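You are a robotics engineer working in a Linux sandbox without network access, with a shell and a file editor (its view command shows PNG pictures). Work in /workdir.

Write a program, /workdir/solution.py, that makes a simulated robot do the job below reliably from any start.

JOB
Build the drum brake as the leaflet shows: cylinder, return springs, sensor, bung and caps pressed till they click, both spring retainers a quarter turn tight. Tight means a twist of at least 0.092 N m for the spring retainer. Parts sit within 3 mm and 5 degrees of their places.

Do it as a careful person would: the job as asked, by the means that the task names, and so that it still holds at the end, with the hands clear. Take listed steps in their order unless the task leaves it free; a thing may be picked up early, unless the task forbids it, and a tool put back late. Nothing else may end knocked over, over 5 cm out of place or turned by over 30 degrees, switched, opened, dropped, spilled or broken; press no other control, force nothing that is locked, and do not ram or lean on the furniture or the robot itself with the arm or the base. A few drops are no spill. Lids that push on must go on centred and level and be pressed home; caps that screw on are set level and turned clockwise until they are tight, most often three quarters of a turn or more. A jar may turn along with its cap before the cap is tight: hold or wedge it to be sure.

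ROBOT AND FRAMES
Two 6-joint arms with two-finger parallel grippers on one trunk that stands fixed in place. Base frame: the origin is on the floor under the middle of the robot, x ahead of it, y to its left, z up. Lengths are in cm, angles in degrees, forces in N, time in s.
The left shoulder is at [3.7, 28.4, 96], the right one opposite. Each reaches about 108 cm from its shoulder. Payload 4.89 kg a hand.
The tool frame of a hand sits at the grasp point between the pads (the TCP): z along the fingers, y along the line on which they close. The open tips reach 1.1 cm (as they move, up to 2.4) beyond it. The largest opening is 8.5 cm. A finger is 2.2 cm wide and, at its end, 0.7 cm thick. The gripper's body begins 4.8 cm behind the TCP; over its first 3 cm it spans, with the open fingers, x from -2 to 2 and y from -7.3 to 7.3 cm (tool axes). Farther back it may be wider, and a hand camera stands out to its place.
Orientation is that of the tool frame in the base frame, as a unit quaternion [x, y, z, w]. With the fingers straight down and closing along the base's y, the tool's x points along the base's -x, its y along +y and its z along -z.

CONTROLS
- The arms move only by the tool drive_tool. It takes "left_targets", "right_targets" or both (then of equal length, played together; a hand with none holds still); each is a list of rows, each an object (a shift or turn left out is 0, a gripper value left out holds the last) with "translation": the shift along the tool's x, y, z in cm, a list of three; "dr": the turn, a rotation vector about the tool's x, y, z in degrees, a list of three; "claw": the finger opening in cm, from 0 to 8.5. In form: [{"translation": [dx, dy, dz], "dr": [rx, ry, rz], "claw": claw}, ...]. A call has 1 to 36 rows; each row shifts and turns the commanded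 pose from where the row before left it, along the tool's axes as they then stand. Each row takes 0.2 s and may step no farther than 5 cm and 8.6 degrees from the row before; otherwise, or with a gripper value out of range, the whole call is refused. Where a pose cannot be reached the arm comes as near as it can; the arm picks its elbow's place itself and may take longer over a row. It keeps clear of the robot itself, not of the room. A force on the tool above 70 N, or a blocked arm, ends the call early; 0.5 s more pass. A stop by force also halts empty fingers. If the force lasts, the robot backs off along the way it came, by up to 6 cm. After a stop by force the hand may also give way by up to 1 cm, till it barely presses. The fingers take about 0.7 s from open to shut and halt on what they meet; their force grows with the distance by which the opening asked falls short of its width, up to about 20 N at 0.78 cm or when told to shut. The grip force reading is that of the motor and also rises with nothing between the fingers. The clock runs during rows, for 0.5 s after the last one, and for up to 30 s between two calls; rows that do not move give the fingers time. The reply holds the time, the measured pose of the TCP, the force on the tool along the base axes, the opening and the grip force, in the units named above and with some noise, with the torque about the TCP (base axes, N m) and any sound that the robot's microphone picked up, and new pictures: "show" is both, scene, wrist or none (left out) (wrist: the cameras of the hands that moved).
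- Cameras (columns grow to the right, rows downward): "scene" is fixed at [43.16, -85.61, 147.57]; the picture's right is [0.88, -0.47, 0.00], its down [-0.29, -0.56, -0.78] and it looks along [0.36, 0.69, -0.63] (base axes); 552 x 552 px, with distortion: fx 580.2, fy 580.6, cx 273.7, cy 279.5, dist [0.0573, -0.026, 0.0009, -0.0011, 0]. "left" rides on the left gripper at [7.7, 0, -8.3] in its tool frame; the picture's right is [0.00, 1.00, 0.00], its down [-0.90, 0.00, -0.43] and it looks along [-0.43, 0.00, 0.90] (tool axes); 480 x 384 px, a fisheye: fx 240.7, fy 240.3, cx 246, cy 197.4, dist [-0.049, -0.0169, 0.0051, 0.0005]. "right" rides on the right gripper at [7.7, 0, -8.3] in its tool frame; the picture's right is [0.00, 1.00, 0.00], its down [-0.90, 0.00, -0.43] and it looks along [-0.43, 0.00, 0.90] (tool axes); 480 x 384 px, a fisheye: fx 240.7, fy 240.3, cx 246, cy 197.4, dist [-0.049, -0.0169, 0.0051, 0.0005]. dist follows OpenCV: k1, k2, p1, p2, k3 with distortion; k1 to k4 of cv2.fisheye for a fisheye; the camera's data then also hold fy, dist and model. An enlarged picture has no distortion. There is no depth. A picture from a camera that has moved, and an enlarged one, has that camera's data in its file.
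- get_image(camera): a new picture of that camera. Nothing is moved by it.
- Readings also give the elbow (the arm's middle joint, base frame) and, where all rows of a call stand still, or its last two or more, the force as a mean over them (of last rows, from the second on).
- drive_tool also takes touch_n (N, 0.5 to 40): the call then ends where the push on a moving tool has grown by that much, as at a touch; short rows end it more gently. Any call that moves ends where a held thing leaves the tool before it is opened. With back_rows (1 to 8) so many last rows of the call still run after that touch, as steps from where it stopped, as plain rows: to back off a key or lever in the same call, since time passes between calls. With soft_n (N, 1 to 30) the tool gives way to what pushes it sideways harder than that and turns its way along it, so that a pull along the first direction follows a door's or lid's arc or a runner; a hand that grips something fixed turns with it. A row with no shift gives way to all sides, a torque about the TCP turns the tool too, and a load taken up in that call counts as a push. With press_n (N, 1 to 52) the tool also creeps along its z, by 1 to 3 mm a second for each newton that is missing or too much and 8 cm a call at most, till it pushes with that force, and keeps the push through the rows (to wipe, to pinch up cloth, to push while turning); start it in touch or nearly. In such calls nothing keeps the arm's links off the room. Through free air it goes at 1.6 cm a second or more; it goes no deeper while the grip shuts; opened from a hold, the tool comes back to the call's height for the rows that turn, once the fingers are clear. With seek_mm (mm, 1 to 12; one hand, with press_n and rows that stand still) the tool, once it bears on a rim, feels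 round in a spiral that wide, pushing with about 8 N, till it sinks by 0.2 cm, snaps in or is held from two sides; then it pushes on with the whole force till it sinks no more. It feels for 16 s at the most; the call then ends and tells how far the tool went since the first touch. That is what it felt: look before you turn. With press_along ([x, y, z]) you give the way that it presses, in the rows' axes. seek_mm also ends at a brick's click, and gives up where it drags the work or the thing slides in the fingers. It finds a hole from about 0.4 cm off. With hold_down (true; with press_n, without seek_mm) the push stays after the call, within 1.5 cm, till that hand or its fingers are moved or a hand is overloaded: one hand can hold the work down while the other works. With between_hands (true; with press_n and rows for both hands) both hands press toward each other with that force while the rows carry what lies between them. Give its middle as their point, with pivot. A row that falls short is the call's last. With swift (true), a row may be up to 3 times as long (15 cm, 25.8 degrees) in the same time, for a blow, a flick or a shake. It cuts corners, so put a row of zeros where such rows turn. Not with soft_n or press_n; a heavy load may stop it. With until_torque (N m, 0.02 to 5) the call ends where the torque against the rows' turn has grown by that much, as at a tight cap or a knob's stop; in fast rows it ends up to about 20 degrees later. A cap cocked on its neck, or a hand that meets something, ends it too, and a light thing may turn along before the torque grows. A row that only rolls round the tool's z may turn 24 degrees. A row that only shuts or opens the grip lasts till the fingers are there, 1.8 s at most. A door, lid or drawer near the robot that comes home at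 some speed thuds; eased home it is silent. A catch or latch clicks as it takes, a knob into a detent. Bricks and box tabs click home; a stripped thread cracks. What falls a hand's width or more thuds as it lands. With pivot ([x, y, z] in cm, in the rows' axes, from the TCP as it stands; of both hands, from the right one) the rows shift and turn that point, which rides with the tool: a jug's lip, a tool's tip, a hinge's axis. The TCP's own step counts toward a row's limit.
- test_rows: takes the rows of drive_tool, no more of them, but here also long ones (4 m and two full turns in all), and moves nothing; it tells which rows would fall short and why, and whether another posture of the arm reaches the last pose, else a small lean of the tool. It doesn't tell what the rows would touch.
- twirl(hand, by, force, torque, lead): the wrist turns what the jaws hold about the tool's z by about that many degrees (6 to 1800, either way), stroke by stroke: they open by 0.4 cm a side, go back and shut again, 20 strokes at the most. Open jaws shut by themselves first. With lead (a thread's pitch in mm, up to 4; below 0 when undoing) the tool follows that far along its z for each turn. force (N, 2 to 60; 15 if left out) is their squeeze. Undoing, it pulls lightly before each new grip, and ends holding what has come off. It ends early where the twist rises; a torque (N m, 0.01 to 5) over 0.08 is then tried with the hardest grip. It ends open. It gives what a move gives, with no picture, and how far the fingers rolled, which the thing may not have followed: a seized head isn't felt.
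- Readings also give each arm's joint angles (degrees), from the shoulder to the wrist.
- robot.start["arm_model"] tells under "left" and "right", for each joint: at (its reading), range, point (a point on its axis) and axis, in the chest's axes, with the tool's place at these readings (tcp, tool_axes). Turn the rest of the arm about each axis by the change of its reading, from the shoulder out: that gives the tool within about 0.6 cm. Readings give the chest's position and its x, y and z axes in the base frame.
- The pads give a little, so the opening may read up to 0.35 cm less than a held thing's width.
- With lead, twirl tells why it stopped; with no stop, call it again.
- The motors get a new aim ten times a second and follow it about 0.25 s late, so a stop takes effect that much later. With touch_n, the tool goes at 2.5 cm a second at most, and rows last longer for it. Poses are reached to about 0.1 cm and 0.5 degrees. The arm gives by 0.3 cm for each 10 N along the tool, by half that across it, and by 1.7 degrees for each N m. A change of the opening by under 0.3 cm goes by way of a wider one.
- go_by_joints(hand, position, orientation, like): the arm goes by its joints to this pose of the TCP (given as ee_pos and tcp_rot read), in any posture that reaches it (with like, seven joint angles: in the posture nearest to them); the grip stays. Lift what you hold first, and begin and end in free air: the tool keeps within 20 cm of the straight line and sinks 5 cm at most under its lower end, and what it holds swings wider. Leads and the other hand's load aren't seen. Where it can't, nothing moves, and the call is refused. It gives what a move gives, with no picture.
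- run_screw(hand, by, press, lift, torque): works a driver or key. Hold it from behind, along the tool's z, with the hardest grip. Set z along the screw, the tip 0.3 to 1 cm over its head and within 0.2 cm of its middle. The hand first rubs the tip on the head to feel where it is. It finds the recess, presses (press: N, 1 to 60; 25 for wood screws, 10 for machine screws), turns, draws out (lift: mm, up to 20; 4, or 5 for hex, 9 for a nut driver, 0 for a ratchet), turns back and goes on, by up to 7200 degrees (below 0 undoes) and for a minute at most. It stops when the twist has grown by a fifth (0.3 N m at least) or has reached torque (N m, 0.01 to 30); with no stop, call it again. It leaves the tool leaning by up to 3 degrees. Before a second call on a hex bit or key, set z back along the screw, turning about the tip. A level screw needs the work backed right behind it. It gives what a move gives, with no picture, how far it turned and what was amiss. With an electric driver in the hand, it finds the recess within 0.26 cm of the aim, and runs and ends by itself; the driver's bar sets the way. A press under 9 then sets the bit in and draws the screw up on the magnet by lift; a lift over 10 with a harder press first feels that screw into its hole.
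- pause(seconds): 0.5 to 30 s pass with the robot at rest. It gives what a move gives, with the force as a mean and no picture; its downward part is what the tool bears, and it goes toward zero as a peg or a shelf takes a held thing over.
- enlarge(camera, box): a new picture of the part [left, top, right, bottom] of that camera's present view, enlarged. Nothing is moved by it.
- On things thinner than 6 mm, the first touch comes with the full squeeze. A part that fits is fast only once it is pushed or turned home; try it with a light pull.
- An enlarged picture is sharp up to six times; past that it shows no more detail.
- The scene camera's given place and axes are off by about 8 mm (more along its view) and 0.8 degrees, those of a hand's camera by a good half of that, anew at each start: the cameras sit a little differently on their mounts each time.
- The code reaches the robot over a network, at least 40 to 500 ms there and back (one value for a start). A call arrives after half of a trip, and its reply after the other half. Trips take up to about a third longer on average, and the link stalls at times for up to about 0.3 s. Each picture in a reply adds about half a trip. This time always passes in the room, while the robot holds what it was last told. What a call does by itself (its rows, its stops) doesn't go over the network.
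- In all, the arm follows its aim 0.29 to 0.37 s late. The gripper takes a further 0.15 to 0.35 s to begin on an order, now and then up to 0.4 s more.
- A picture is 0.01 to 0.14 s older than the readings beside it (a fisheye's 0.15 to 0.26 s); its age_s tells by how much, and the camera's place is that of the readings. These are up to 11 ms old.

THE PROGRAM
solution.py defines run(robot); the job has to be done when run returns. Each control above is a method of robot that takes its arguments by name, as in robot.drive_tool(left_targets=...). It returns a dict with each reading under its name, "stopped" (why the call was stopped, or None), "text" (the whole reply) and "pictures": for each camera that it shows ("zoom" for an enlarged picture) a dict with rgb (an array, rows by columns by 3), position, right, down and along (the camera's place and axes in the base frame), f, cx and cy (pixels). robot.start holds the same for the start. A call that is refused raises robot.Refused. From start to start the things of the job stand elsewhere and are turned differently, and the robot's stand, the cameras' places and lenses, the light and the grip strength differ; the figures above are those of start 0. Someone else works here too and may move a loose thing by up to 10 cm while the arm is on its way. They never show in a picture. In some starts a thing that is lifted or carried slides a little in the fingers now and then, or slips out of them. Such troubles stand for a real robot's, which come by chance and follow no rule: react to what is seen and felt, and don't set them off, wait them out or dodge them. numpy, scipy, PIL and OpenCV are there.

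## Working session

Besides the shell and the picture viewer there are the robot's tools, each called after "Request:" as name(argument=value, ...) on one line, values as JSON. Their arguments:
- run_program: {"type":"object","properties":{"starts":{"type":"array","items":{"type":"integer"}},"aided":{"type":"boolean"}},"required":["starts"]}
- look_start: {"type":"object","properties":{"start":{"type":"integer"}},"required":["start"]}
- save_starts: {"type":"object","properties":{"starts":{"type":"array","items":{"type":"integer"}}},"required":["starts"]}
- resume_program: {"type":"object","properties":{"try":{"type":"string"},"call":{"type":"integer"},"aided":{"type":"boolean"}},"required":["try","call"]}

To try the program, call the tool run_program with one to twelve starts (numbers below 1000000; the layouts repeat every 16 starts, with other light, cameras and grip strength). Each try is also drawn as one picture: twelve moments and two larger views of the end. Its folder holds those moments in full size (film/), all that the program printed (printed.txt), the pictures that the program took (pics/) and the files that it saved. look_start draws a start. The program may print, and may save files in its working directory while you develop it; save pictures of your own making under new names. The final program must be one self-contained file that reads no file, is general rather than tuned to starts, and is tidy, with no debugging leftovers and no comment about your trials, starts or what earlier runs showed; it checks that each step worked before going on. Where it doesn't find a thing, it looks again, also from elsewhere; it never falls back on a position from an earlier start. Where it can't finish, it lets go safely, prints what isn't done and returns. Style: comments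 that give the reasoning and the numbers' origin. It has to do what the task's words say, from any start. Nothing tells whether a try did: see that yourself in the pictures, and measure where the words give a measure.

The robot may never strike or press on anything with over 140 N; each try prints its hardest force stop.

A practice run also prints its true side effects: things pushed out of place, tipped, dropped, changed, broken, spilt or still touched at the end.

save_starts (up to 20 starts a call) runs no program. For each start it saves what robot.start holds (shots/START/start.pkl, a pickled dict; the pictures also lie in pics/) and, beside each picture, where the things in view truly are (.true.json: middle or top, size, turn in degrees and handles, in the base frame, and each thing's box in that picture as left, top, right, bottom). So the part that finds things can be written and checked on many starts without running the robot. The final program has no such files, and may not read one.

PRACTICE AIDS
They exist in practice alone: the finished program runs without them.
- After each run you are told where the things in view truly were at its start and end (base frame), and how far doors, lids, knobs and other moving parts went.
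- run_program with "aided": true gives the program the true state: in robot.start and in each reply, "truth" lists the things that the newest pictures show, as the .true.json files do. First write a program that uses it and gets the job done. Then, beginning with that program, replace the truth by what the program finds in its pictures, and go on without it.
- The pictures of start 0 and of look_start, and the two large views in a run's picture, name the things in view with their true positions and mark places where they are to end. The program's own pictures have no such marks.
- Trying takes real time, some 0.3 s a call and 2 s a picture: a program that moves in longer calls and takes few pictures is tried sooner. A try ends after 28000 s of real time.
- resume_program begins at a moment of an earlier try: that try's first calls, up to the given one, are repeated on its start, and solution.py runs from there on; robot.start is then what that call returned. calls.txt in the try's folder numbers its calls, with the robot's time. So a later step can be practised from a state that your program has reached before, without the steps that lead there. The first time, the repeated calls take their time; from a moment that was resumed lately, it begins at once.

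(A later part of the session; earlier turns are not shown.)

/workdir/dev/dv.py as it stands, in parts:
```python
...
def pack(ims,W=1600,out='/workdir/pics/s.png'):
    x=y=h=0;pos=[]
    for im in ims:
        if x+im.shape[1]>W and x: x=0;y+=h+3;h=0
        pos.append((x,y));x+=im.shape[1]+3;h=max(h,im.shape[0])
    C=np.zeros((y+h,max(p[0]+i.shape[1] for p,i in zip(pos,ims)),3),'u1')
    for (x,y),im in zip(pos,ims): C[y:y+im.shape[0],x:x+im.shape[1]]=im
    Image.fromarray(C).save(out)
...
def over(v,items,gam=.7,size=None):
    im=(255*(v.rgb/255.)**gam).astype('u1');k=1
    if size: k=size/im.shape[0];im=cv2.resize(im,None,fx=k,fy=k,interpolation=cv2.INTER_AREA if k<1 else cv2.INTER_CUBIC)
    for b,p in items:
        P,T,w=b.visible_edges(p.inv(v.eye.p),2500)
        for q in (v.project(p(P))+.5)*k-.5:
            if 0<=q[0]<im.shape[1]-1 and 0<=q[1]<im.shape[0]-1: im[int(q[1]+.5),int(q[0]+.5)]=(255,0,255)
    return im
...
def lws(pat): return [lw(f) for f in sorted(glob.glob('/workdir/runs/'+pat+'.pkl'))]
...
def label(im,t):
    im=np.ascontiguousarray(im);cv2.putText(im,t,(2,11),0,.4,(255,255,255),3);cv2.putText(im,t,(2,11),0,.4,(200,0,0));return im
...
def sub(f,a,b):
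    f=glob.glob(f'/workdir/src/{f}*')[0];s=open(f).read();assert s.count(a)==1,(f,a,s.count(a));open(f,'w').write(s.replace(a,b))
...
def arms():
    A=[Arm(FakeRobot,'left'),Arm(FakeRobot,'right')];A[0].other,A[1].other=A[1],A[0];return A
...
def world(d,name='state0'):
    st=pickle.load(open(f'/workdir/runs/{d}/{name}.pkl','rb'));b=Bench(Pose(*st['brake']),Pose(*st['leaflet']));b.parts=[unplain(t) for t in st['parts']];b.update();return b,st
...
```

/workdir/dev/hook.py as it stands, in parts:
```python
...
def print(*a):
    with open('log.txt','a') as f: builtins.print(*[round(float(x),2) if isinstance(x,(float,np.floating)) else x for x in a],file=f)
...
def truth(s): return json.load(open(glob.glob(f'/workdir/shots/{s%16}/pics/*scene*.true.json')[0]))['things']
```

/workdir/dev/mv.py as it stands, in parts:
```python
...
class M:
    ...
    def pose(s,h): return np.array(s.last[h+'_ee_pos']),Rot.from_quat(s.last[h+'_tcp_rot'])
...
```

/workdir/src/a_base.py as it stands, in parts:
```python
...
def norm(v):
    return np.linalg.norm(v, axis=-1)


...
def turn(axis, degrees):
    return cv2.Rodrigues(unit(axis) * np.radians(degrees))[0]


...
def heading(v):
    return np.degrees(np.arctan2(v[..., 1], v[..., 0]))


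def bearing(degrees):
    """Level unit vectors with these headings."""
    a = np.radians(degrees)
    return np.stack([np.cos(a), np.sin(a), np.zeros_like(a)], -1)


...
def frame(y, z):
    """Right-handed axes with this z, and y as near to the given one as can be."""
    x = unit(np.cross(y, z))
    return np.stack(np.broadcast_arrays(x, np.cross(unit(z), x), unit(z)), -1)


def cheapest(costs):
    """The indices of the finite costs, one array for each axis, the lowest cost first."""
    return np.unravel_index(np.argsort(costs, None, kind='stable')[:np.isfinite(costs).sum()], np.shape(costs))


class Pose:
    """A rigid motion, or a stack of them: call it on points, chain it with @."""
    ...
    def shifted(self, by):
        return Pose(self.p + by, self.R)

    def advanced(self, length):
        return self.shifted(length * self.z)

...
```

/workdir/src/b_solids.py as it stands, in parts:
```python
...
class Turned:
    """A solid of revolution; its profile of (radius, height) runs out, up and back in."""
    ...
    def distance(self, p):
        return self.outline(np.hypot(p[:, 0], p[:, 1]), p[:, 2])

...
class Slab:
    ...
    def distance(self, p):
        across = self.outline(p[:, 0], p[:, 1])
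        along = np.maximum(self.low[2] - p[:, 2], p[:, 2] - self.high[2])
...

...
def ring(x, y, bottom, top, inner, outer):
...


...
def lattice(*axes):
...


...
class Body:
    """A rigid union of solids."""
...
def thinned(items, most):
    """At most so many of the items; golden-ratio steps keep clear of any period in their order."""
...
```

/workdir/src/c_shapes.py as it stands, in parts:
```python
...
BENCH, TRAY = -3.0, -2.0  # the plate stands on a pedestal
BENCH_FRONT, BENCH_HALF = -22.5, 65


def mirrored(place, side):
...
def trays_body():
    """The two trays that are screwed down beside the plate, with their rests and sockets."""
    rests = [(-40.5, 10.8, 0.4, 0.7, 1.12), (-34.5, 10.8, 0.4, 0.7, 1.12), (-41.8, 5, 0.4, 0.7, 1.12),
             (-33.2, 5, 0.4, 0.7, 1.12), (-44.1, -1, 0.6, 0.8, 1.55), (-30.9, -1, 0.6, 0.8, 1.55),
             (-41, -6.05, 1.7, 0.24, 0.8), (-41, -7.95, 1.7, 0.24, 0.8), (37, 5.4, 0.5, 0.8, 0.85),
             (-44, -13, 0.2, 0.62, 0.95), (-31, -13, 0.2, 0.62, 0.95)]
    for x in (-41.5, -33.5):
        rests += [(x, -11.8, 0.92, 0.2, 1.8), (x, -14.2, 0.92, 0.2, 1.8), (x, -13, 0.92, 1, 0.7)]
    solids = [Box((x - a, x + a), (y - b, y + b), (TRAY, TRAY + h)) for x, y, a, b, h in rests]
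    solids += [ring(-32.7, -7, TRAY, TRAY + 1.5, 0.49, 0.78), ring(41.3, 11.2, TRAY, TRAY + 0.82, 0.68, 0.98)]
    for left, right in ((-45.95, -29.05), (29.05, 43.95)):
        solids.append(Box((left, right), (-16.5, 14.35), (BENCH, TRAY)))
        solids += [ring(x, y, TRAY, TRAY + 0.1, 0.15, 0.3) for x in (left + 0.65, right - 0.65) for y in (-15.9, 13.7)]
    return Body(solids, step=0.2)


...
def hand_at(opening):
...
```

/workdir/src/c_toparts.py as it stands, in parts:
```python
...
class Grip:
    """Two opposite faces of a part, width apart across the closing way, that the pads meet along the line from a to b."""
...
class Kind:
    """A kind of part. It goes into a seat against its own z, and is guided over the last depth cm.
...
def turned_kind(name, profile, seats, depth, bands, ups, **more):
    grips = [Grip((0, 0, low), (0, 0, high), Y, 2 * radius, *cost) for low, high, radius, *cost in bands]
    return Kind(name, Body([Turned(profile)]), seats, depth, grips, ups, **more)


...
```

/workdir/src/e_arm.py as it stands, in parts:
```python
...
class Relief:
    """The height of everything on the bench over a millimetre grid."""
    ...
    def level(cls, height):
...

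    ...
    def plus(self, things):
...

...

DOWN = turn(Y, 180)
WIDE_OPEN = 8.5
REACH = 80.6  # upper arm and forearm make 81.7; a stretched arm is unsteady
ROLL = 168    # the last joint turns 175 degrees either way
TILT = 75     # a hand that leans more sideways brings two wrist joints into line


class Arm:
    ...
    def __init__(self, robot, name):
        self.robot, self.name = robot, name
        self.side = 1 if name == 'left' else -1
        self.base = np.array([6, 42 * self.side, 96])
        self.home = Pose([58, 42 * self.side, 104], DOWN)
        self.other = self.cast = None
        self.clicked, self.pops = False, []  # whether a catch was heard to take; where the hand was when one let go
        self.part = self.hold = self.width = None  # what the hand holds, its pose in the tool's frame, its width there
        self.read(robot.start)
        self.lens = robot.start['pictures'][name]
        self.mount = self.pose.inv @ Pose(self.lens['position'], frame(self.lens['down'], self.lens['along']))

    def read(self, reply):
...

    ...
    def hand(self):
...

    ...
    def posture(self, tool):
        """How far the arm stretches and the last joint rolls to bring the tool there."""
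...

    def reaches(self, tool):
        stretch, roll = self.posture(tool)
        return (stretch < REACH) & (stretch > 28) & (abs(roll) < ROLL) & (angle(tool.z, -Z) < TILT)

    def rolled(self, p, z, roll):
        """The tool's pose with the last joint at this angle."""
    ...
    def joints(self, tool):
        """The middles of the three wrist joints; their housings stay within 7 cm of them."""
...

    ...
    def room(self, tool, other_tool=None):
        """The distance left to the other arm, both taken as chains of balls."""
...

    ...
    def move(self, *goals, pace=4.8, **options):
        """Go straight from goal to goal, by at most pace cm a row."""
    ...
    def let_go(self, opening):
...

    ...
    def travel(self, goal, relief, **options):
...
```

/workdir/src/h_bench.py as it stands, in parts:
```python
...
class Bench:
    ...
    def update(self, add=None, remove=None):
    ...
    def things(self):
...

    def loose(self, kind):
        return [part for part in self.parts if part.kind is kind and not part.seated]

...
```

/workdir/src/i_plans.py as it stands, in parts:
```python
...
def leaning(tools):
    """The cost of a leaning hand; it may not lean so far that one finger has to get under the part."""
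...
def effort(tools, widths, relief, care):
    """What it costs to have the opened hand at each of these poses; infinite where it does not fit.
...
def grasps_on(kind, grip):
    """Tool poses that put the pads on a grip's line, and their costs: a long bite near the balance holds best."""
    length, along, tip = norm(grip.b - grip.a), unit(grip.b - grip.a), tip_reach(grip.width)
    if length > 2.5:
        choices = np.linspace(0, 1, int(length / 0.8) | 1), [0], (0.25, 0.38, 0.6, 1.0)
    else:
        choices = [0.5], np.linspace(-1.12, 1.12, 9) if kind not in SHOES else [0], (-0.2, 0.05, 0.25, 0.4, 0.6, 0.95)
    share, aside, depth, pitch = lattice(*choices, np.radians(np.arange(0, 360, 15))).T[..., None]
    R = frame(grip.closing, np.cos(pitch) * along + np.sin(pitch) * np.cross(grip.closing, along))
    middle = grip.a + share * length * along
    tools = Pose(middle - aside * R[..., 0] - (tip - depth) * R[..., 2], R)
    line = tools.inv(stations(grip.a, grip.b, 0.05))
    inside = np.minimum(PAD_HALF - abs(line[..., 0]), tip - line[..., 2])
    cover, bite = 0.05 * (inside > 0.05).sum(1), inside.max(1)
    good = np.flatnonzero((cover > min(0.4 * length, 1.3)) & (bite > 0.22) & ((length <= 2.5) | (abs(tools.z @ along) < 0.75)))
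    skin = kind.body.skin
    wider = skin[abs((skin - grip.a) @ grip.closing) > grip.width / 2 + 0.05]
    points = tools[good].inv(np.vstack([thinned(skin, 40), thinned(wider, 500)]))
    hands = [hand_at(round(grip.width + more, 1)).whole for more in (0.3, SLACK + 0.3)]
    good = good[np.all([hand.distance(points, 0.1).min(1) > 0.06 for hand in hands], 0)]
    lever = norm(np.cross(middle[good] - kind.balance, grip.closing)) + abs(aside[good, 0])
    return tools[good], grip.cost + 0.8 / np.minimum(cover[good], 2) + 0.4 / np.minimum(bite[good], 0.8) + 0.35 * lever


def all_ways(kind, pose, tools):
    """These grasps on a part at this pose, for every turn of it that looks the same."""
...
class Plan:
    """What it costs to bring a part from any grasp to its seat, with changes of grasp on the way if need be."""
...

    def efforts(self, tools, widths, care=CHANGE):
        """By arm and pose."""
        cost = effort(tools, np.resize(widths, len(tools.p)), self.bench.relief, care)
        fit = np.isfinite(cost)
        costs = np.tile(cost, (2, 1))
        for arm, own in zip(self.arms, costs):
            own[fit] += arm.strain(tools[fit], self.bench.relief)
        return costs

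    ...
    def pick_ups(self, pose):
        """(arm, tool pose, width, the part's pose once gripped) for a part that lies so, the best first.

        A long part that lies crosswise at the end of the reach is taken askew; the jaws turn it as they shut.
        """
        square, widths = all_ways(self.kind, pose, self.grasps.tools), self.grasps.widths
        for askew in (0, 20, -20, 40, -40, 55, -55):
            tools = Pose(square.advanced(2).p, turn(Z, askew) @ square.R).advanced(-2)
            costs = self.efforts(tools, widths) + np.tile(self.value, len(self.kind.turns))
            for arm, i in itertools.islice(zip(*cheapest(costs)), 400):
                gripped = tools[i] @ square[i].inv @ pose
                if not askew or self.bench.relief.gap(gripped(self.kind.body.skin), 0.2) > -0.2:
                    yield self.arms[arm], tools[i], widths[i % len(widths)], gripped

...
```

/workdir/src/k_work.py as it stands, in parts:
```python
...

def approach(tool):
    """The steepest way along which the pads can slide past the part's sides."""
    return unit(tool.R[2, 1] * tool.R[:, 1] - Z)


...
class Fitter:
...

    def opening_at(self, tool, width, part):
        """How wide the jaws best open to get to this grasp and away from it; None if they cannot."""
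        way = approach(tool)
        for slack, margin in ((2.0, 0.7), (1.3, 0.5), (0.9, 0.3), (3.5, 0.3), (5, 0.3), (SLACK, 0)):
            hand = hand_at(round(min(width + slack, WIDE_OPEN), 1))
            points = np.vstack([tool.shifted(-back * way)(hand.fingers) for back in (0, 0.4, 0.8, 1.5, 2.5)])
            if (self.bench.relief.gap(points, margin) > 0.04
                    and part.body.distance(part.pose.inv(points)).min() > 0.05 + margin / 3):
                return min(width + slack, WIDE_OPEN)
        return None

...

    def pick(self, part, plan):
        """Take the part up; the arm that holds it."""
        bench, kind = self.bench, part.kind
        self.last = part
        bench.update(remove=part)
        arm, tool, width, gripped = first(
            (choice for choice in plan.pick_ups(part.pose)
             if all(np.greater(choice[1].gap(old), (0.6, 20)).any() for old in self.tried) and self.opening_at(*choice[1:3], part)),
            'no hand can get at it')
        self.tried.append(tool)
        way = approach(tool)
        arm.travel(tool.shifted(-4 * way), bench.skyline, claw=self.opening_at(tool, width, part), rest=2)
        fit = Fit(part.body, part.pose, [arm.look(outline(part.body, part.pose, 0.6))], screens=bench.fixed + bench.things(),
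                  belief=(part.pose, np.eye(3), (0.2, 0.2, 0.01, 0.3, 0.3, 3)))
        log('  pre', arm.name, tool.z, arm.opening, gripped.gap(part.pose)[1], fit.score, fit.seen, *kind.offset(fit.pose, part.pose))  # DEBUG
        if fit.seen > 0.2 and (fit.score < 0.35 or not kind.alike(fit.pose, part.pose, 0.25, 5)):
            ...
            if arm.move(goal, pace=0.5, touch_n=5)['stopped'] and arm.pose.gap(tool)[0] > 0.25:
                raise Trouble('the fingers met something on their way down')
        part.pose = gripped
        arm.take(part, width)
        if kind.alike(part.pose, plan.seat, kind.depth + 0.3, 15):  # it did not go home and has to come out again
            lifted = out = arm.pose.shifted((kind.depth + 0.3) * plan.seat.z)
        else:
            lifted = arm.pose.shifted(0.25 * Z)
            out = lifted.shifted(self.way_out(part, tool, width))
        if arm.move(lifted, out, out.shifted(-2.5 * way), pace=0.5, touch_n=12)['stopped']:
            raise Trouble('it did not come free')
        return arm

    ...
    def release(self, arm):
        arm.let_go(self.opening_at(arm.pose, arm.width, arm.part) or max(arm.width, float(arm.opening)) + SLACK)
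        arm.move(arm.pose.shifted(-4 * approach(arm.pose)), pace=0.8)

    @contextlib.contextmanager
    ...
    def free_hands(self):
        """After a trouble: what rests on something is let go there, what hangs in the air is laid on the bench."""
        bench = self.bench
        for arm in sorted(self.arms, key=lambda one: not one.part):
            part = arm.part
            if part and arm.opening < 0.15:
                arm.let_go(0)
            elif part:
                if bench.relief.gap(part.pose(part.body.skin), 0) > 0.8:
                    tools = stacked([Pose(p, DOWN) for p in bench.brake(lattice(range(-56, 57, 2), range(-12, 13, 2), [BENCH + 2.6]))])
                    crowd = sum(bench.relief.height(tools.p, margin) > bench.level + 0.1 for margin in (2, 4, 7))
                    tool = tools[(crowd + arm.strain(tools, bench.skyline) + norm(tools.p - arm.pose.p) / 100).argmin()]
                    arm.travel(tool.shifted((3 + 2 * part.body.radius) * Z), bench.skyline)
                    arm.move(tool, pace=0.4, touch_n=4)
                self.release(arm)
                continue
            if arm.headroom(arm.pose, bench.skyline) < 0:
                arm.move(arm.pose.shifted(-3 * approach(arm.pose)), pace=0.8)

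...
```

```bash
cd /workdir; ./lg | grep -v '##'
```

```text
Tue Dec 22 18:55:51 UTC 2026
== pivot cap 600 1586.5 pic 0
  pre right [ 0.2  -0.16 -0.97] 3.47 0.0 0.88 1.0 0.01 0.0
  insp 0.63 0.58 0.97 [0.02 0.01 0.13] [-0.38  0.19 -0.14] w 1.46
  step seat
  slid 0.01 0.69 0.76
creep
    entered False [-0.   -0.    0.16] [ 0.5  1.  -0.4] [(5, -92.0, [83.7, 0.2, 79.7]), (1, 165.0, [85.3, 2.4, 81.2])]
    1 False [-0.03 -0.01  0.13] [0.3 1.  0.6] [(5, -92.0, [83.7, 0.2, 79.7]), (1, 165.0, [85.2, 2.4, 81.1])]
    1 False [-0.02 -0.    0.11] [ 0.6 -0.3  1.7] [(5, -92.0, [83.7, 0.2, 79.7]), (1, 165.0, [85.3, 2.4, 81.1])]
    1.5 False [-0.02 -0.    0.11] [0.7 1.1 2.5] [(5, -92.0, [83.7, 0.2, 79.7]), (1, 165.0, [85.3, 2.4, 81.1])]
    2 False [-0.02 -0.    0.11] [ 0.7 -0.7  1.4] [(5, -92.0, [83.7, 0.2, 79.7]), (1, 165.0, [85.3, 2.4, 81.1])]
    2 False [-0.02 -0.    0.13] [ 0.  -0.3  1.2] [(5, -92.0, [83.7, 0.2, 79.8]), (1, 165.0, [85.3, 2.4, 81.1])]
    2.5 True [-0.05 -0.    0.07] [1.7 2.5 2.3] [(5, -92.0, [83.7, 0.2, 79.8]), (1, 165.0, [85.2, 2.4, 81.1])]
in-y
    entered False [-0.   -0.05  0.23] [-0.6 -0.4  0. ] [(5, -91.0, [83.7, 0.2, 79.8]), (1, 165.0, [85.3, 2.4, 81.3])]
    aside False [ 0.03 -0.21  0.17] [-0.9  1.9  0.2] [(5, -91.0, [83.7, 0.2, 79.8]), (1, 165.0, [85.3, 2.3, 81.2])]
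    2 False [ 0.07 -0.21  0.08] [-2.   2.4  2.5] [(5, -91.0, [83.8, 0.2, 79.7]), (1, 165.0, [85.4, 2.3, 81.1])]
    5 False [ 0.02 -0.22 -0.06] [-1.4  4.1  5. ] [(0, -91.0, [83.8, 0.1, 79.9]), (1, 165.0, [85.3, 2.3, 81.0])]
    back True [ 0.03 -0.06  0.  ] [0.  0.9 5.3] [(1, -89.0, [83.8, 0.1, 79.9]), (1, 165.0, [85.3, 2.4, 81.0])]
in-x
    entered False [-0.    0.08  0.14] [ 1.5 -0.4  1.2] [(5, -89.0, [83.8, 0.2, 79.8]), (1, 165.0, [85.3, 2.5, 81.1])]
    aside False [-0.11  0.07  0.14] [ 1.4  0.  -0.3] [(5, -89.0, [83.7, 0.2, 79.8]), (1, 165.0, [85.2, 2.5, 81.1])]
    2 False [-0.13  0.08  0.11] [ 2.9 -0.8  2.1] [(5, -89.0, [83.7, 0.2, 79.8]), (1, 165.0, [85.2, 2.5, 81.1])]
    5 True [-0.12  0.11  0.08] [ 3.2 -1.7  5.2] [(5, -89.0, [83.7, 0.2, 79.8]), (1, 165.0, [85.2, 2.5, 81.1])]
    back True [-0.11  0.11  0.08] [-2.4 -0.4  4.9] [(5, -89.0, [83.7, 0.2, 79.8]), (0, 165.0, [85.2, 2.5, 81.1])]
out-y
    entered False [0.02 0.1  0.28] [ 1.6 -0.3  1.1] [(5, -89.0, [83.8, 0.2, 79.8]), (1, 165.0, [85.3, 2.5, 81.3])]
    seek True [-0.    0.15  0.06] [1.6 0.2 0.7] [(5, -89.0, [83.8, 0.2, 79.8]), (1, 165.0, [85.3, 2.6, 81.1])]
    aside True [-0.    0.27  0.08] [-0.8 -4.7  1. ] [(4, -89.0, [83.8, 0.3, 79.8]), (1, 165.0, [85.3, 2.7, 81.1])]
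    2 True [-0.01  0.27  0.08] [ 0.2 -4.   2.3] [(4, -89.0, [83.8, 0.3, 79.8]), (1, 165.0, [85.3, 2.7, 81.1])]
    5 True [-0.01  0.27  0.07] [-1.6 -4.5  4.1] [(4, -88.0, [83.8, 0.3, 79.8]), (1, 165.0, [85.3, 2.7, 81.1])]
    back True [-0.01  0.25  0.07] [-0.9  0.5  4.8] [(4, -88.0, [83.8, 0.3, 79.8]), (0, 165.0, [85.3, 2.7, 81.1])]
wiggle
    entered False [0.1  0.01 0.44] [0.1 0.5 0.7] [(5, -89.0, [83.9, 0.3, 79.8]), (0, 165.0, [85.4, 2.5, 81.5])]
    seek True [0.1  0.02 0.07] [ 0.4  1.1 -0.1] [(4, -89.0, [83.9, 0.2, 79.8]), (0, 165.0, [85.4, 2.5, 81.1])]
    w True [0.07 0.01 0.06] [-0.7 -0.1  0.6] [(3, -89.0, [83.9, 0.1, 79.8]), (0, 165.0, [85.4, 2.5, 81.1])]
creep
    entered False [0.04 0.12 0.26] [ 1.9  0.6 -0.5] [(5, -89.0, [83.9, 0.2, 79.8]), (0, 165.0, [85.3, 2.5, 81.3])]
    1 False [-0.01  0.06  0.13] [0.7 0.3 0.6] [(5, -89.0, [83.8, 0.2, 79.8]), (0, 165.0, [85.3, 2.5, 81.1])]
    1 False [-0.    0.07  0.13] [1.1 0.  1. ] [(5, -89.0, [83.8, 0.2, 79.8]), (0, 165.0, [85.3, 2.5, 81.1])]
    1.5 False [-0.    0.07  0.11] [0.9 0.4 2.2] [(5, -89.0, [83.8, 0.2, 79.8]), (0, 165.0, [85.3, 2.5, 81.1])]
    2 False [-0.    0.07  0.1 ] [-0.7 -1.   2.8] [(5, -89.0, [83.8, 0.2, 79.8]), (0, 165.0, [85.3, 2.5, 81.1])]
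    2 False [-0.    0.07  0.1 ] [0.1 0.  2.7] [(5, -89.0, [83.8, 0.2, 79.8]), (0, 165.0, [85.3, 2.5, 81.1])]
    2.5 True [-0.    0.08  0.08] [-0.2  0.1  2. ] [(5, -89.0, [83.8, 0.2, 79.8]), (0, 165.0, [85.3, 2.5, 81.1])]
in-y
    entered False [-0.    0.08  0.23] [ 0.  -0.2  1. ] [(5, -89.0, [83.8, 0.2, 79.8]), (0, 165.0, [85.3, 2.5, 81.2])]
    aside False [-0.03 -0.18  0.2 ] [-1.8  2.1  0.4] [(5, -89.0, [83.8, 0.1, 79.8]), (0, 165.0, [85.3, 2.3, 81.2])]
    2 False [ 0.02 -0.17  0.1 ] [-1.8  1.7  3. ] [(5, -89.0, [83.8, 0.1, 79.8]), (0, 165.0, [85.3, 2.3, 81.1])]
    5 False [-0.02 -0.18 -0.03] [-0.2  3.1  4.8] [(1, -89.0, [83.8, 0.1, 79.9]), (1, 165.0, [85.3, 2.3, 81.0])]
    back True [ 0.01 -0.03 -0.01] [-1.7  0.7  5.9] [(1, -88.0, [83.8, 0.1, 79.9]), (0, 165.0, [85.3, 2.4, 81.0])]
out-x
    entered False [-0.01 -0.07  0.23] [0.  0.6 0.3] [(5, -89.0, [83.8, 0.2, 79.8]), (0, 165.0, [85.3, 2.4, 81.3])]
    aside False [ 0.13 -0.09  0.22] [-1.9 -0.1 -0.7] [(5, -89.0, [83.9, 0.1, 79.8]), (0, 165.0, [85.4, 2.3, 81.3])]
    2 True [ 0.12 -0.03  0.05] [-2.9  2.4  1.8] [(4, -89.0, [83.9, 0.1, 79.8]), (0, 165.0, [85.4, 2.4, 81.1])]
    5 True [ 0.11 -0.01  0.04] [-4.1  0.3  6.2] [(4, -89.0, [83.9, 0.1, 79.8]), (0, 165.0, [85.4, 2.4, 81.1])]
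    back True [ 0.06 -0.01  0.04] [2.4 2.2 4.9] [(4, -89.0, [83.9, 0.1, 79.8]), (1, 165.0, [85.4, 2.4, 81.1])]
== END 733 1827.6 cpu 2.98 MB 200
```

```bash
cd /workdir
cat dev/mc.py; ./dv <<'E'
ims=[label(over(v,[],size=390),v.name) for v in lws('029_start46/12[01]*')+lws('029_start46/01[01]*')]
pack(ims)
E
```

```text
from dv import *
A=arms();rng=np.random.default_rng(int(sys.argv[1]))
d='022_start38';states=sorted(int(re.findall(r'state(\d+)',f)[0]) for f in glob.glob(f'/workdir/runs/{d}/state*'))
todo=[(k,s) for k in KINDS for s in k.seats]
F=Fitter.__new__(Fitter);F.arms=A
for (kind,seat),n in list(zip(todo,states))[int(sys.argv[1])%2::2]:
    b,st=world(d,f'state{n}');b.update(remove=b.loose(kind)[0]);F.bench=b
    t=time.time();plan=Plan(kind,b.brake@seat,A,b);t1=time.time()-t
    bad=[];N=0;ask=0
    while N<30:
        rest=kind.rests[rng.integers(len(kind.rests))];xy=rng.uniform((-40,-17),(40,17))*(.35 if N%3==0 else 1)
        pose=Pose(b.brake([*xy,BENCH]),turn(Z,rng.uniform(0,360)))@kind.lying(rest)
        rel=b.relief if norm(xy)<12.5 else b.floor.plus([(p.body,p.pose) for p in b.parts if not p.seated])
        pts=pose(kind.body.skin);pose=pose.shifted(-rel.gap(pts,0)*Z)
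        h=rel.height(pts,0)
        if kind.body.radius<4 and np.ptp(h)>.3 or norm(xy)>12.5 and (np.ptp(h)>1.1 or PLATE.distance(b.brake.inv(pose(kind.body.skin))).min()<0): continue
        N+=1
        c=next((c for c in plan.pick_ups(pose) if F.opening_at(*c[1:3],Part(kind,pose,1))),None)
        if c is None: bad.append((*xy.round(0),round(norm(xy),1),round(pose.z[2],1)))
        else: ask+=c[3].gap(pose)[1]>5
    print(kind.name,len(plan.grasps.costs),round(t1,1),round(time.time()-t),plan.value.min(1),'askew',ask,'bad',len(bad),bad,flush=True)
```

View /workdir/pics/s.png

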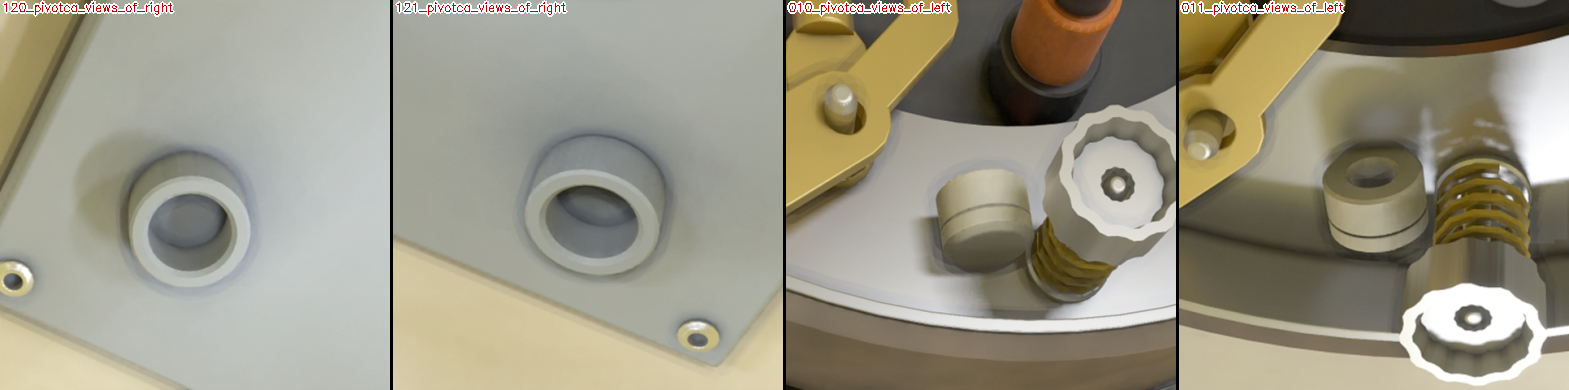

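```bash
cd /workdir; grep -A22 "^time_s" runs/024_start44/log.txt | head -30; ./dv <<'E'
L,R=arms()
L.pose=Pose([57.72, 41.88, 104.13],DOWN)
t=Pose([58.53, 21.4, 83.43],Rotation.from_quat([0.789, 0.583, -0.074, 0.179]).as_matrix())
print(R.room(t),R.joints(t),L.joints(L.pose))
E
```

```text
time_s: 410.8
left_ee_pos: [62.56, 40.62, 101.47]
left_tcp_rot: [0.069, 0.997, -0.017, 0.011]
left_wrist_force: [-0.1, 0.7, -0.5]
left_torque: [-0.02, 0.03, 0.01]
left_gripper_width: 8.51
left_gripper_force: 0.1
left_joint angles: [-13.3, 9.8, 0.0, 98.5, 108.9, 87.7, -21.3]
left_elbow: [13.15, 43.14, 137.75]
right_ee_pos: [64.18, 34.88, 80.74]
right_tcp_rot: [-0.446, 0.879, -0.046, 0.163]
right_wrist_force: [0.4, 0.1, -1.0]
right_torque: [-0.04, -0.01, 0.0]
right_gripper_width: 2.65
right_gripper_force: 28.4
right_joint angles: [47.8, 75.5, 0.0, 23.0, 114.4, 101.5, -7.7]
right_elbow: [33.03, -11.07, 106.53]
right hand out of reach, approached as far as the arm can: row 1 (row 1: the arm would meet the other arm; short by 1.4 cm and 0.0 degrees)
right joints allow a turn about the tool's z of: [180.0, -160.0]
chest position: [-0.01, -0.01, 96.0]
chest axes: [[1.0, 0.0, 0.0], [0.0, 1.0, 0.0], [0.0, 0.0, 1.0]] [ 78.51 -11.01  90.03] [[ 0.29 -0.96  0.  ]
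 [-0.96 -0.29  0.  ]
 [ 0.    0.   -1.  ]] [[-0.99  0.14  0.02]
--
time_s: 414.6
left_ee_pos: [62.56, 40.62, 101.47]
left_tcp_rot: [0.069, 0.997, -0.017, 0.011]
left_wrist_force: [0.7, 0.6, 0.7]
left_torque: [-0.02, 0.0, 0.02]
left_gripper_width: 8.51
-1.7017129882752826 [[ 56.305  30.324 105.814]
 [ 49.574  23.249 107.966]
 [ 59.283  14.013 107.966]] [[ 57.72   41.88  128.33 ]
 [ 48.055  39.312 128.33 ]
 [ 44.614  52.262 128.33 ]]
```

```bash
cd /workdir; ./dv <<'E'
vs=lws('024_start4[12]/0[0-6]*')
def key(v):
    return abs(v.eye.z[2])
vs=sorted(vs,key=key)[:8]
pack([label(over(v,[],size=390,gam=.5),v.name) for v in vs])
E
```

```text
(no output)
```

View /workdir/start0/pics/000_scene.png

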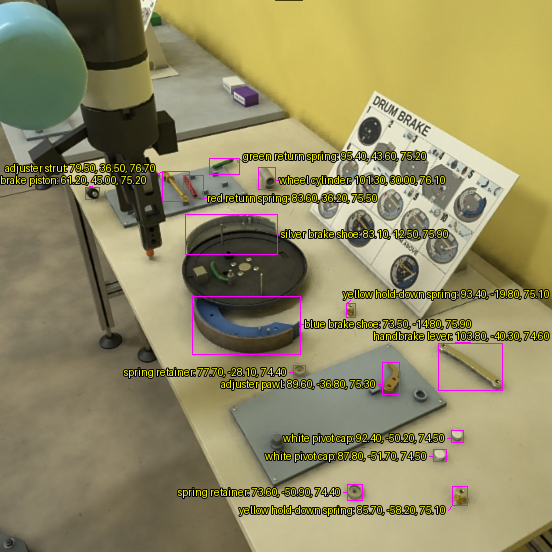

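```bash
cd /workdir; cp -r src dev/src_024; ./dv <<'E'
sub('e_',"""TILT = 75     # a hand that leans more sideways brings two wrist joints into line
""","""TILT = 75     # a hand that leans more sideways brings two wrist joints into line
PARKED = 56   # how far to its side a hand waits; the other arm stays 24 cm short of that
""")
sub('e_',"Pose([58, 42 * self.side, 104], DOWN)","Pose([58, PARKED * self.side, 104], DOWN)")
sub('e_',"""        stretch, roll = self.posture(tool)
        possible = self.reaches(tool) & self.reaches(tool.shifted(4 * Z)) & (relief.gap(self.joints(tool), 7) > 8)
        return np.where(possible, 0.2 * np.maximum(stretch - 78, 0) + 0.5 * (roll / ROLL) ** 4, np.inf)
""","""        (stretch, roll), joints = self.posture(tool), self.joints(tool)
        across = np.maximum((-self.side * joints[..., 1]).max(-1), -self.side * tool.p[..., 1])
        possible = self.reaches(tool) & self.reaches(tool.shifted(4 * Z)) & (relief.gap(joints, 7) > 8) & (across < PARKED - 24)
        cost = 0.2 * np.maximum(stretch - 78, 0) + 0.5 * (roll / ROLL) ** 4 + 0.04 * np.maximum(across - 10, 0)
        return np.where(possible, cost, np.inf)
""")
# sockets
sub('c_sh',"""    solids += [ring(-32.7, -7, TRAY, TRAY + 1.5, 0.49, 0.78), ring(41.3, 11.2, TRAY, TRAY + 0.82, 0.68, 0.98)]
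""","""    solids += [ring(*SOCKETS[0], TRAY, TRAY + 1.5, 0.49, 0.78), ring(*SOCKETS[1], TRAY, TRAY + 0.82, 0.68, 0.98)]
""")
sub('c_sh',"""BENCH_FRONT, BENCH_HALF = -22.5, 65
""","""BENCH_FRONT, BENCH_HALF = -22.5, 65
SOCKETS = (-32.7, -7), (41.3, 11.2)  # on the trays, for the sensor and the bung
""")
# end grips
sub('c_to',"""    grips = [Grip((0, 0, low), (0, 0, high), Y, 2 * radius, *cost) for low, high, radius, *cost in bands]
    return Kind(name, Body([Turned(profile)]), seats, depth, grips, ups, **more)
""","""    \"\"\"A round part. It is gripped across one of its bands or, where there is no room for that, from end to end.\"\"\"
    body = Body([Turned(profile)])
    grips = [Grip((0, 0, low), (0, 0, high), Y, 2 * radius, *cost) for low, high, radius, *cost in bands]
    grips.append(Grip(body.centre - 0.2 * X, body.centre + 0.2 * X, Z, body.high[2] - body.low[2], cost=4))
    return Kind(name, body, seats, depth, grips, ups, **more)
""")
sub('i_',"""    share, aside, depth, pitch = lattice(*choices, np.radians(np.arange(0, 360, 15))).T[..., None]
""","""    pitches = [90] if kind.round and grip.closing[2] else range(0, 360, 15)  # about its axis, all are the same
    share, aside, depth, pitch = lattice(*choices, np.radians(pitches)).T[..., None]
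""")
E
cd dev; (python mc.py 0 > mc0.txt &  python mc.py 1 > mc1.txt; wait); cat mc0.txt mc1.txt
```

```text
wheel cylinder 3274 0.4 4 [1.417 1.419] askew 1 bad 0 []
piston 914 0.3 11 [11.142  4.342] askew 0 bad 0 []
sensor 946 0.6 9 [1.139 1.138] askew 0 bad 1 [(-6.0, 12.0, 13.0, 0.0)]
silver shoe 5396 0.6 4 [1.897 2.365] askew 0 bad 0 []
red return spring 12310 1.3 5 [2.818 2.82 ] askew 0 bad 0 []
hold-down spring 922 0.3 7 [1.351 1.5  ] askew 1 bad 7 [(10.0, 1.0, 9.6, 0.0), (1.0, 13.0, 13.3, 0.0), (-2.0, 1.0, 2.1, 0.0), (-12.0, -5.0, 12.7, 0.0), (5.0, 0.0, 5.5, 0.0), (9.0, 2.0, 9.3, 0.0), (12.0, 4.0, 12.5, 0.0)]
spring retainer 850 0.4 2 [1.564 1.866] askew 0 bad 5 [(13.0, -2.0, 12.8, 0.0), (2.0, 14.0, 13.9, 1.0), (9.0, -3.0, 9.4, 1.0), (-2.0, -13.0, 12.6, -1.0), (-4.0, -4.0, 5.3, 1.0)]
pawl 7236 0.4 1 [2.404 2.833] askew 2 bad 4 [(12.0, 4.0, 12.6, 1.0), (12.0, -4.0, 12.8, 1.0), (13.0, -5.0, 14.1, 1.0), (-14.0, 6.0, 14.9, 1.0)]
pivot cap 850 0.1 2 [2.631 2.933] askew 1 bad 4 [(13.0, -2.0, 13.3, 1.0), (13.0, -3.0, 13.0, 0.0), (13.0, -1.0, 12.6, 1.0), (7.0, -3.0, 7.5, 0.0)]
piston 914 0.3 9 [ 4.376 11.176] askew 1 bad 1 [(-1.0, 13.0, 13.5, -1.0)]
bung 266 0.2 2 [2.018 2.018] askew 0 bad 3 [(-12.0, -4.0, 12.8, 0.5), (-12.0, -1.0, 12.5, -1.0), (-14.0, -2.0, 14.0, 0.5)]
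blue shoe 5344 0.6 6 [1.522 1.247] askew 0 bad 0 []
strut 9860 1.1 4 [1.077 1.074] askew 0 bad 1 [(6.0, 11.0, 12.5, 1.0)]
green return spring 9604 1.2 3 [2.308 2.309] askew 0 bad 2 [(-9.0, -11.0, 14.4, -1.0), (-12.0, -4.0, 12.7, 0.8)]
hold-down spring 922 0.3 6 [1.71  1.352] askew 0 bad 2 [(-5.0, 1.0, 5.1, 1.0), (6.0, 1.0, 5.8, 1.0)]
spring retainer 850 0.4 3 [3.128 1.534] askew 0 bad 10 [(9.0, 3.0, 9.6, -1.0), (13.0, -3.0, 13.3, -1.0), (-10.0, 9.0, 13.2, 1.0), (9.0, 2.0, 9.3, -1.0), (-8.0, -3.0, 8.9, 1.0), (12.0, -4.0, 12.7, 0.0), (-4.0, 1.0, 4.4, 1.0), (4.0, 1.0, 4.1, 1.0), (12.0, 3.0, 12.6, -1.0), (11.0, -6.0, 12.6, -1.0)]
lever 4872 0.5 2 [1.71  1.715] askew 1 bad 1 [(11.0, 11.0, 15.7, 0.2)]
pivot cap 850 0.1 2 [2.933 2.631] askew 1 bad 4 [(-8.0, 11.0, 13.5, 0.0), (4.0, 0.0, 4.1, 1.0), (13.0, -1.0, 13.1, 1.0), (12.0, 4.0, 13.1, 1.0)]
```

```bash
cd /workdir; ./dv <<'E'
A=arms();b,st=world('024_start42','state415')
p=b.loose(RED_SPRING)[0];print(p.middle,p.pose.R,b.leaflet.p,heading(b.leaflet.R[:,0]),b.leaflet.inv(p.pose([(-5,0,0),(5,0,0)])))
b.update(remove=p);plan=Plan(RED_SPRING,b.brake@RED_SPRING.seats[0],A,b)
t=all_ways(RED_SPRING,p.pose,plan.grasps.tools);w=np.resize(plan.grasps.widths,len(t.p))
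c=effort(t,w,b.relief,5);k=np.isfinite(c);print(np.isfinite(leaning(t)).sum(),k.sum())
tt=t[k];L=A[0];s=L.posture(tt.shifted(4*Z))[0];print(np.sort(s)[:10],np.sort(L.posture(tt)[0])[:10],tt.z[np.argsort(s)[:5]],b.relief.gap(L.joints(tt),7)[np.argsort(s)[:10]])
print([ (q.kind.name,q.middle) for q in b.parts if norm(q.middle-p.middle)<14])
print([x for x in truth(42) if 'red' in x['name']])
far=[]
for s in range(16):
    T=truth(s)
    for x in T:
        if TN.get(x['name'],x['name']) in [k.name for k in KINDS]:
            c=np.array(x['centre']);far.append((round(min(norm(c[:2]-(6,42)),norm(c[:2]-(6,-42))),1),s,x['name'],x['centre'],x['yaw']))
for f in sorted(far)[::-1][:14]: print(f)
E
```

```text
[102.505  27.431  74.542] [[ 0.923 -0.007 -0.385]
 [ 0.385  0.023  0.923]
 [ 0.002 -1.     0.024]] [102.12   -4.39   74.022] -92.50505845054202 [[-30.072  -5.715   0.519]
 [-34.321   3.337   0.543]]
5108 72
[83.901 83.901 83.901 83.901 83.917 83.917 83.917 83.917 84.716 84.716] [83.575 83.575 83.575 83.575 83.584 83.584 83.584 83.584 84.393 84.393] [[-0.007  0.023 -1.   ]
 [-0.007  0.023 -1.   ]
 [-0.007  0.023 -1.   ]
 [-0.007  0.023 -1.   ]
 [-0.007  0.023 -1.   ]] [24.692 24.692 24.692 24.692 24.822 24.822 24.822 24.822 24.694 24.694]
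[]
[{'name': 'red return spring', 'centre': [102.5, 27.5, 74.5], 'size': [12.4, 1.1, 1.9], 'yaw': 23.0, 'tilt': 90, 'foot_top_z': [74.0, 75.1], 'box': [116, 291, 175, 301]}]
(105.7, 7, 'handbrake lever', [111.5, -35.8, 74.6], -57.0)
(102.3, 14, 'handbrake lever', [108.0, -34.0, 74.6], 22.0)
(100.4, 12, 'red return spring', [105.8, 30.6, 74.9], 93.0)
(100.3, 6, 'yellow hold-down spring', [105.3, -27.7, 75.1], 19.0)
(99.7, 6, 'handbrake lever', [105.5, -36.0, 74.6], 179.0)
(99.3, 10, 'yellow hold-down spring', [97.6, -3.7, 75.1], -150.0)
(99.2, 8, 'green return spring', [105.0, 35.8, 74.9], 90.0)
(99.2, 2, 'handbrake lever', [105.2, -43.5, 74.6], 68.0)
(98.3, 4, 'green return spring', [100.3, 14.3, 74.9], -88.0)
(97.8, 0, 'handbrake lever', [103.8, -40.3, 74.6], 40.0)
(97.6, 10, 'red return spring', [102.5, 27.5, 74.5], 23.0)
(96.8, 15, 'yellow hold-down spring', [98.0, -11.8, 75.1], -54.0)
(96.4, 15, 'green return spring', [96.1, 7.7, 74.9], -107.0)
(96.1, 0, 'wheel cylinder', [101.3, 30.0, 76.1], -99.0)
```

```bash
cd /workdir; ./dv <<'E'
# leaning grasps on thin bars
sub('i_',"""    R = frame(grip.closing, np.cos(pitch)""","""    if length > 2.5:  # on a thin bar, only the corner of a leaning pad can reach past the middle
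        corner = (0.4 - PAD_HALF * abs(np.cos(pitch))) / np.maximum(abs(np.sin(pitch)), 0.1)
        depth = np.where(depth < 0.3, np.minimum(depth, corner), depth)
    R = frame(grip.closing, np.cos(pitch)""")
sub('i_',"(cover > min(0.4 * length, 1.3))","(cover > min(0.4 * length, 0.6))")
sub('i_',"np.linspace(0, 1, int(length / 0.8) | 1)","np.linspace(0, 1, int(length / 0.8) | 1)[1:-1]")

# hollows
sub('e_',"""DOWN = turn(Y, 180)
""","""class Hollows(Relief):
    \"\"\"A relief and, on it, things by their true shapes, so that there is room under them. It is much slower.\"\"\"

    def __init__(self, relief, things):
        super().__init__(relief.maps[0])
        self.things = things

    def gap(self, points, margin):
        nearest = np.min([body.distance(at.inv(points)).min(-1) for body, at in self.things], 0)
        return np.minimum(super().gap(points, margin), nearest - margin / 2 - 0.05)


DOWN = turn(Y, 180)
""")
sub('h_',"""    def loose(self, kind):""","""    def hollows(self):
        return Hollows(self.floor, [(PLATE, self.brake)] + self.things())

    def loose(self, kind):""")
sub('i_',"""    def efforts(self, tools, widths, care=CHANGE):
        \"\"\"By arm and pose.\"\"\"
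        cost = effort(tools, np.resize(widths, len(tools.p)), self.bench.relief, care)""","""    def efforts(self, tools, widths, care=CHANGE, space=None):
        \"\"\"By arm and pose.\"\"\"
        cost = effort(tools, np.resize(widths, len(tools.p)), space or self.bench.relief, care)""")
sub('i_',"""        A long part that lies crosswise at the end of the reach is taken askew; the jaws turn it as they shut.
""","""        Where there is no plain way, the part is taken askew, and the jaws turn it as they shut; or the fingers reach in under something.
""")
sub('i_',"""        for askew in (0, 20, -20, 40, -40, 55, -55):
            tools = Pose(square.advanced(2).p, turn(Z, askew) @ square.R).advanced(-2)
            costs = self.efforts(tools, widths) + np.tile(self.value, len(self.kind.turns))
            for arm, i in itertools.islice(zip(*cheapest(costs)), 400):
                gripped = tools[i] @ square[i].inv @ pose
                if not askew or self.bench.relief.gap(gripped(self.kind.body.skin), 0.2) > -0.2:
""","""        for space, askew in itertools.product((self.bench.relief, self.bench.hollows()), (0, 20, -20, 40, -40, 55, -55)):
            tools = Pose(square.advanced(2).p, turn(Z, askew) @ square.R).advanced(-2)
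            costs = self.efforts(tools, widths, space=space) + np.tile(self.value, len(self.kind.turns))
            for arm, i in itertools.islice(zip(*cheapest(costs)), 400):
                gripped = tools[i] @ square[i].inv @ pose
                if not askew or space.gap(gripped(self.kind.body.skin), 0.2) > -0.25:
""")
# opening_at -> access
s=open('/workdir/src/k_work.py').read()
a=s.index("    def opening_at(self");b=s.index("    def pick(self")
s=s[:a]+'''    def access(self, tool, width, part):
        """How wide the jaws best open to get to this grasp and away from it, and the way there; None if there is none."""
        bench = self.bench
        for space, way in ((bench.relief, steepest(tool)), (bench.hollows(), tool.z)):
            for slack, margin in ((2.0, 0.7), (1.3, 0.5), (0.9, 0.3), (3.5, 0.3), (5, 0.3), (SLACK, 0)):
                opening = min(width + slack, WIDE_OPEN)
                points = tool(hand_at(round(opening, 1)).fingers) - np.outer((0, 0.4, 0.8, 1.5, 2.5, 4), way)[:, None]
                if (space.gap(points, margin).min() > 0.04 and bench.relief.gap(points[-1], 0) > 0
                        and part.body.distance(part.pose.inv(points)).min() > 0.05 + margin / 3):
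                    return opening, way
        return None

    def way_out(self, arm):
        """The shortest level shift that draws the held part from under the brake without meeting anything."""
        bench, part = self.bench, arm.part
        roof = Relief.level(0).plus([(PLATE, bench.brake)] + [(one.body, one.pose) for one in bench.parts if one.seated])
        points = np.vstack([part.pose(thinned(part.body.skin, 500)), arm.pose(thinned(arm.hand.fingers, 300))]) + 0.25 * Z
        options = []
        for way in bearing(np.arange(0, 360, 15)):
            cost = 0
            for length in np.arange(0, 28, 0.25):
                moved = points + length * way
                cost += sum(3 * (body.distance(at.inv(moved), 0.1).min() < 0.05) for body, at in 4 * bench.fixed + bench.things())
                if roof.gap(moved, 0) > -0.2:
                    close = sum(roof.gap(moved, margin) < -0.2 for margin in (0.2, 0.4, 0.7))
                    options.append((cost + length + close, length * way))
                    if not close:
                        break
        return min(options, key=lambda option: option[0])[1]

'''+s[b:]
s=s.replace("def approach(tool):","def steepest(tool):")
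s=s.replace("self.opening_at(*choice[1:3], part)","self.access(*choice[1:3], part)")
s=s.replace("""        way = approach(tool)
        arm.travel(tool.shifted(-4 * way), bench.skyline, claw=self.opening_at(tool, width, part), rest=2)""","""        opening, way = self.access(tool, width, part)
        arm.travel(tool.shifted(-4 * way), bench.skyline, claw=opening, rest=2)""")
s=s.replace("self.way_out(part, tool, width)","self.way_out(arm)")
s=s.replace("""        arm.let_go(self.opening_at(arm.pose, arm.width, arm.part) or max(arm.width, float(arm.opening)) + SLACK)
        arm.move(arm.pose.shifted(-4 * approach(arm.pose)), pace=0.8)
""","""        width = max(arm.width, float(arm.opening))
        opening, way = self.access(arm.pose, width, arm.part) or (width + SLACK, arm.pose.z)
        arm.let_go(opening)
        arm.move(arm.pose.shifted(-4 * way), pace=0.8)
""")
s=s.replace("arm.move(arm.pose.shifted(-3 * approach(arm.pose)), pace=0.8)","arm.move(arm.pose.advanced(-4), pace=0.8)")
open('/workdir/src/k_work.py','w').write(s)
E
grep -n "approach\|opening_at" src/*.py; cd dev; sed -i 's/F.opening_at/F.access/' mc.py; (python mc.py 0 > mc0.txt &  python mc.py 1 > mc1.txt; wait); cat mc0.txt mc1.txt
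```

```text
wheel cylinder 3572 0.5 6 [1.417 1.419] askew 2 bad 0 []
piston 914 0.3 9 [11.142  4.342] askew 0 bad 0 []
sensor 954 0.5 11 [1.139 1.138] askew 0 bad 1 [(-6.0, 12.0, 13.0, 0.0)]
silver shoe 5396 0.8 6 [1.897 2.365] askew 0 bad 0 []
red return spring 11824 1.9 6 [2.818 2.82 ] askew 0 bad 0 []
hold-down spring 1088 0.4 30 [1.351 1.5  ] askew 3 bad 4 [(10.0, 1.0, 9.6, 0.0), (1.0, 13.0, 13.3, 0.0), (-2.0, 1.0, 2.1, 0.0), (5.0, 0.0, 5.5, 0.0)]
spring retainer 850 0.4 12 [1.564 1.866] askew 0 bad 4 [(2.0, 14.0, 13.9, 1.0), (9.0, -3.0, 9.4, 1.0), (-2.0, -13.0, 12.6, -1.0), (-4.0, -4.0, 5.3, 1.0)]
pawl 8178 0.6 4 [2.404 2.833] askew 4 bad 2 [(12.0, 4.0, 12.6, 1.0), (12.0, -4.0, 12.8, 1.0)]
pivot cap 850 0.2 6 [2.631 2.933] askew 2 bad 2 [(13.0, -1.0, 12.6, 1.0), (7.0, -3.0, 7.5, 0.0)]
piston 914 0.3 17 [ 4.376 11.176] askew 1 bad 1 [(-1.0, 13.0, 13.5, -1.0)]
bung 266 0.2 4 [2.018 2.018] askew 0 bad 3 [(-12.0, -4.0, 12.8, 0.5), (-12.0, -1.0, 12.5, -1.0), (-14.0, -2.0, 14.0, 0.5)]
blue shoe 5344 0.8 6 [1.522 1.247] askew 0 bad 0 []
strut 9832 1.0 4 [1.077 1.074] askew 0 bad 0 []
green return spring 9164 1.2 3 [2.308 2.309] askew 0 bad 0 []
hold-down spring 1088 0.4 32 [1.71  1.352] askew 0 bad 2 [(-5.0, 1.0, 5.1, 1.0), (6.0, 1.0, 5.8, 1.0)]
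spring retainer 850 0.5 26 [3.128 1.534] askew 4 bad 5 [(9.0, 3.0, 9.6, -1.0), (9.0, 2.0, 9.3, -1.0), (-8.0, -3.0, 8.9, 1.0), (-4.0, 1.0, 4.4, 1.0), (4.0, 1.0, 4.1, 1.0)]
lever 4830 0.4 3 [1.71  1.715] askew 1 bad 1 [(11.0, 11.0, 15.7, 0.2)]
pivot cap 850 0.1 8 [2.933 2.631] askew 1 bad 2 [(-8.0, 11.0, 13.5, 0.0), (4.0, 0.0, 4.1, 1.0)]
```

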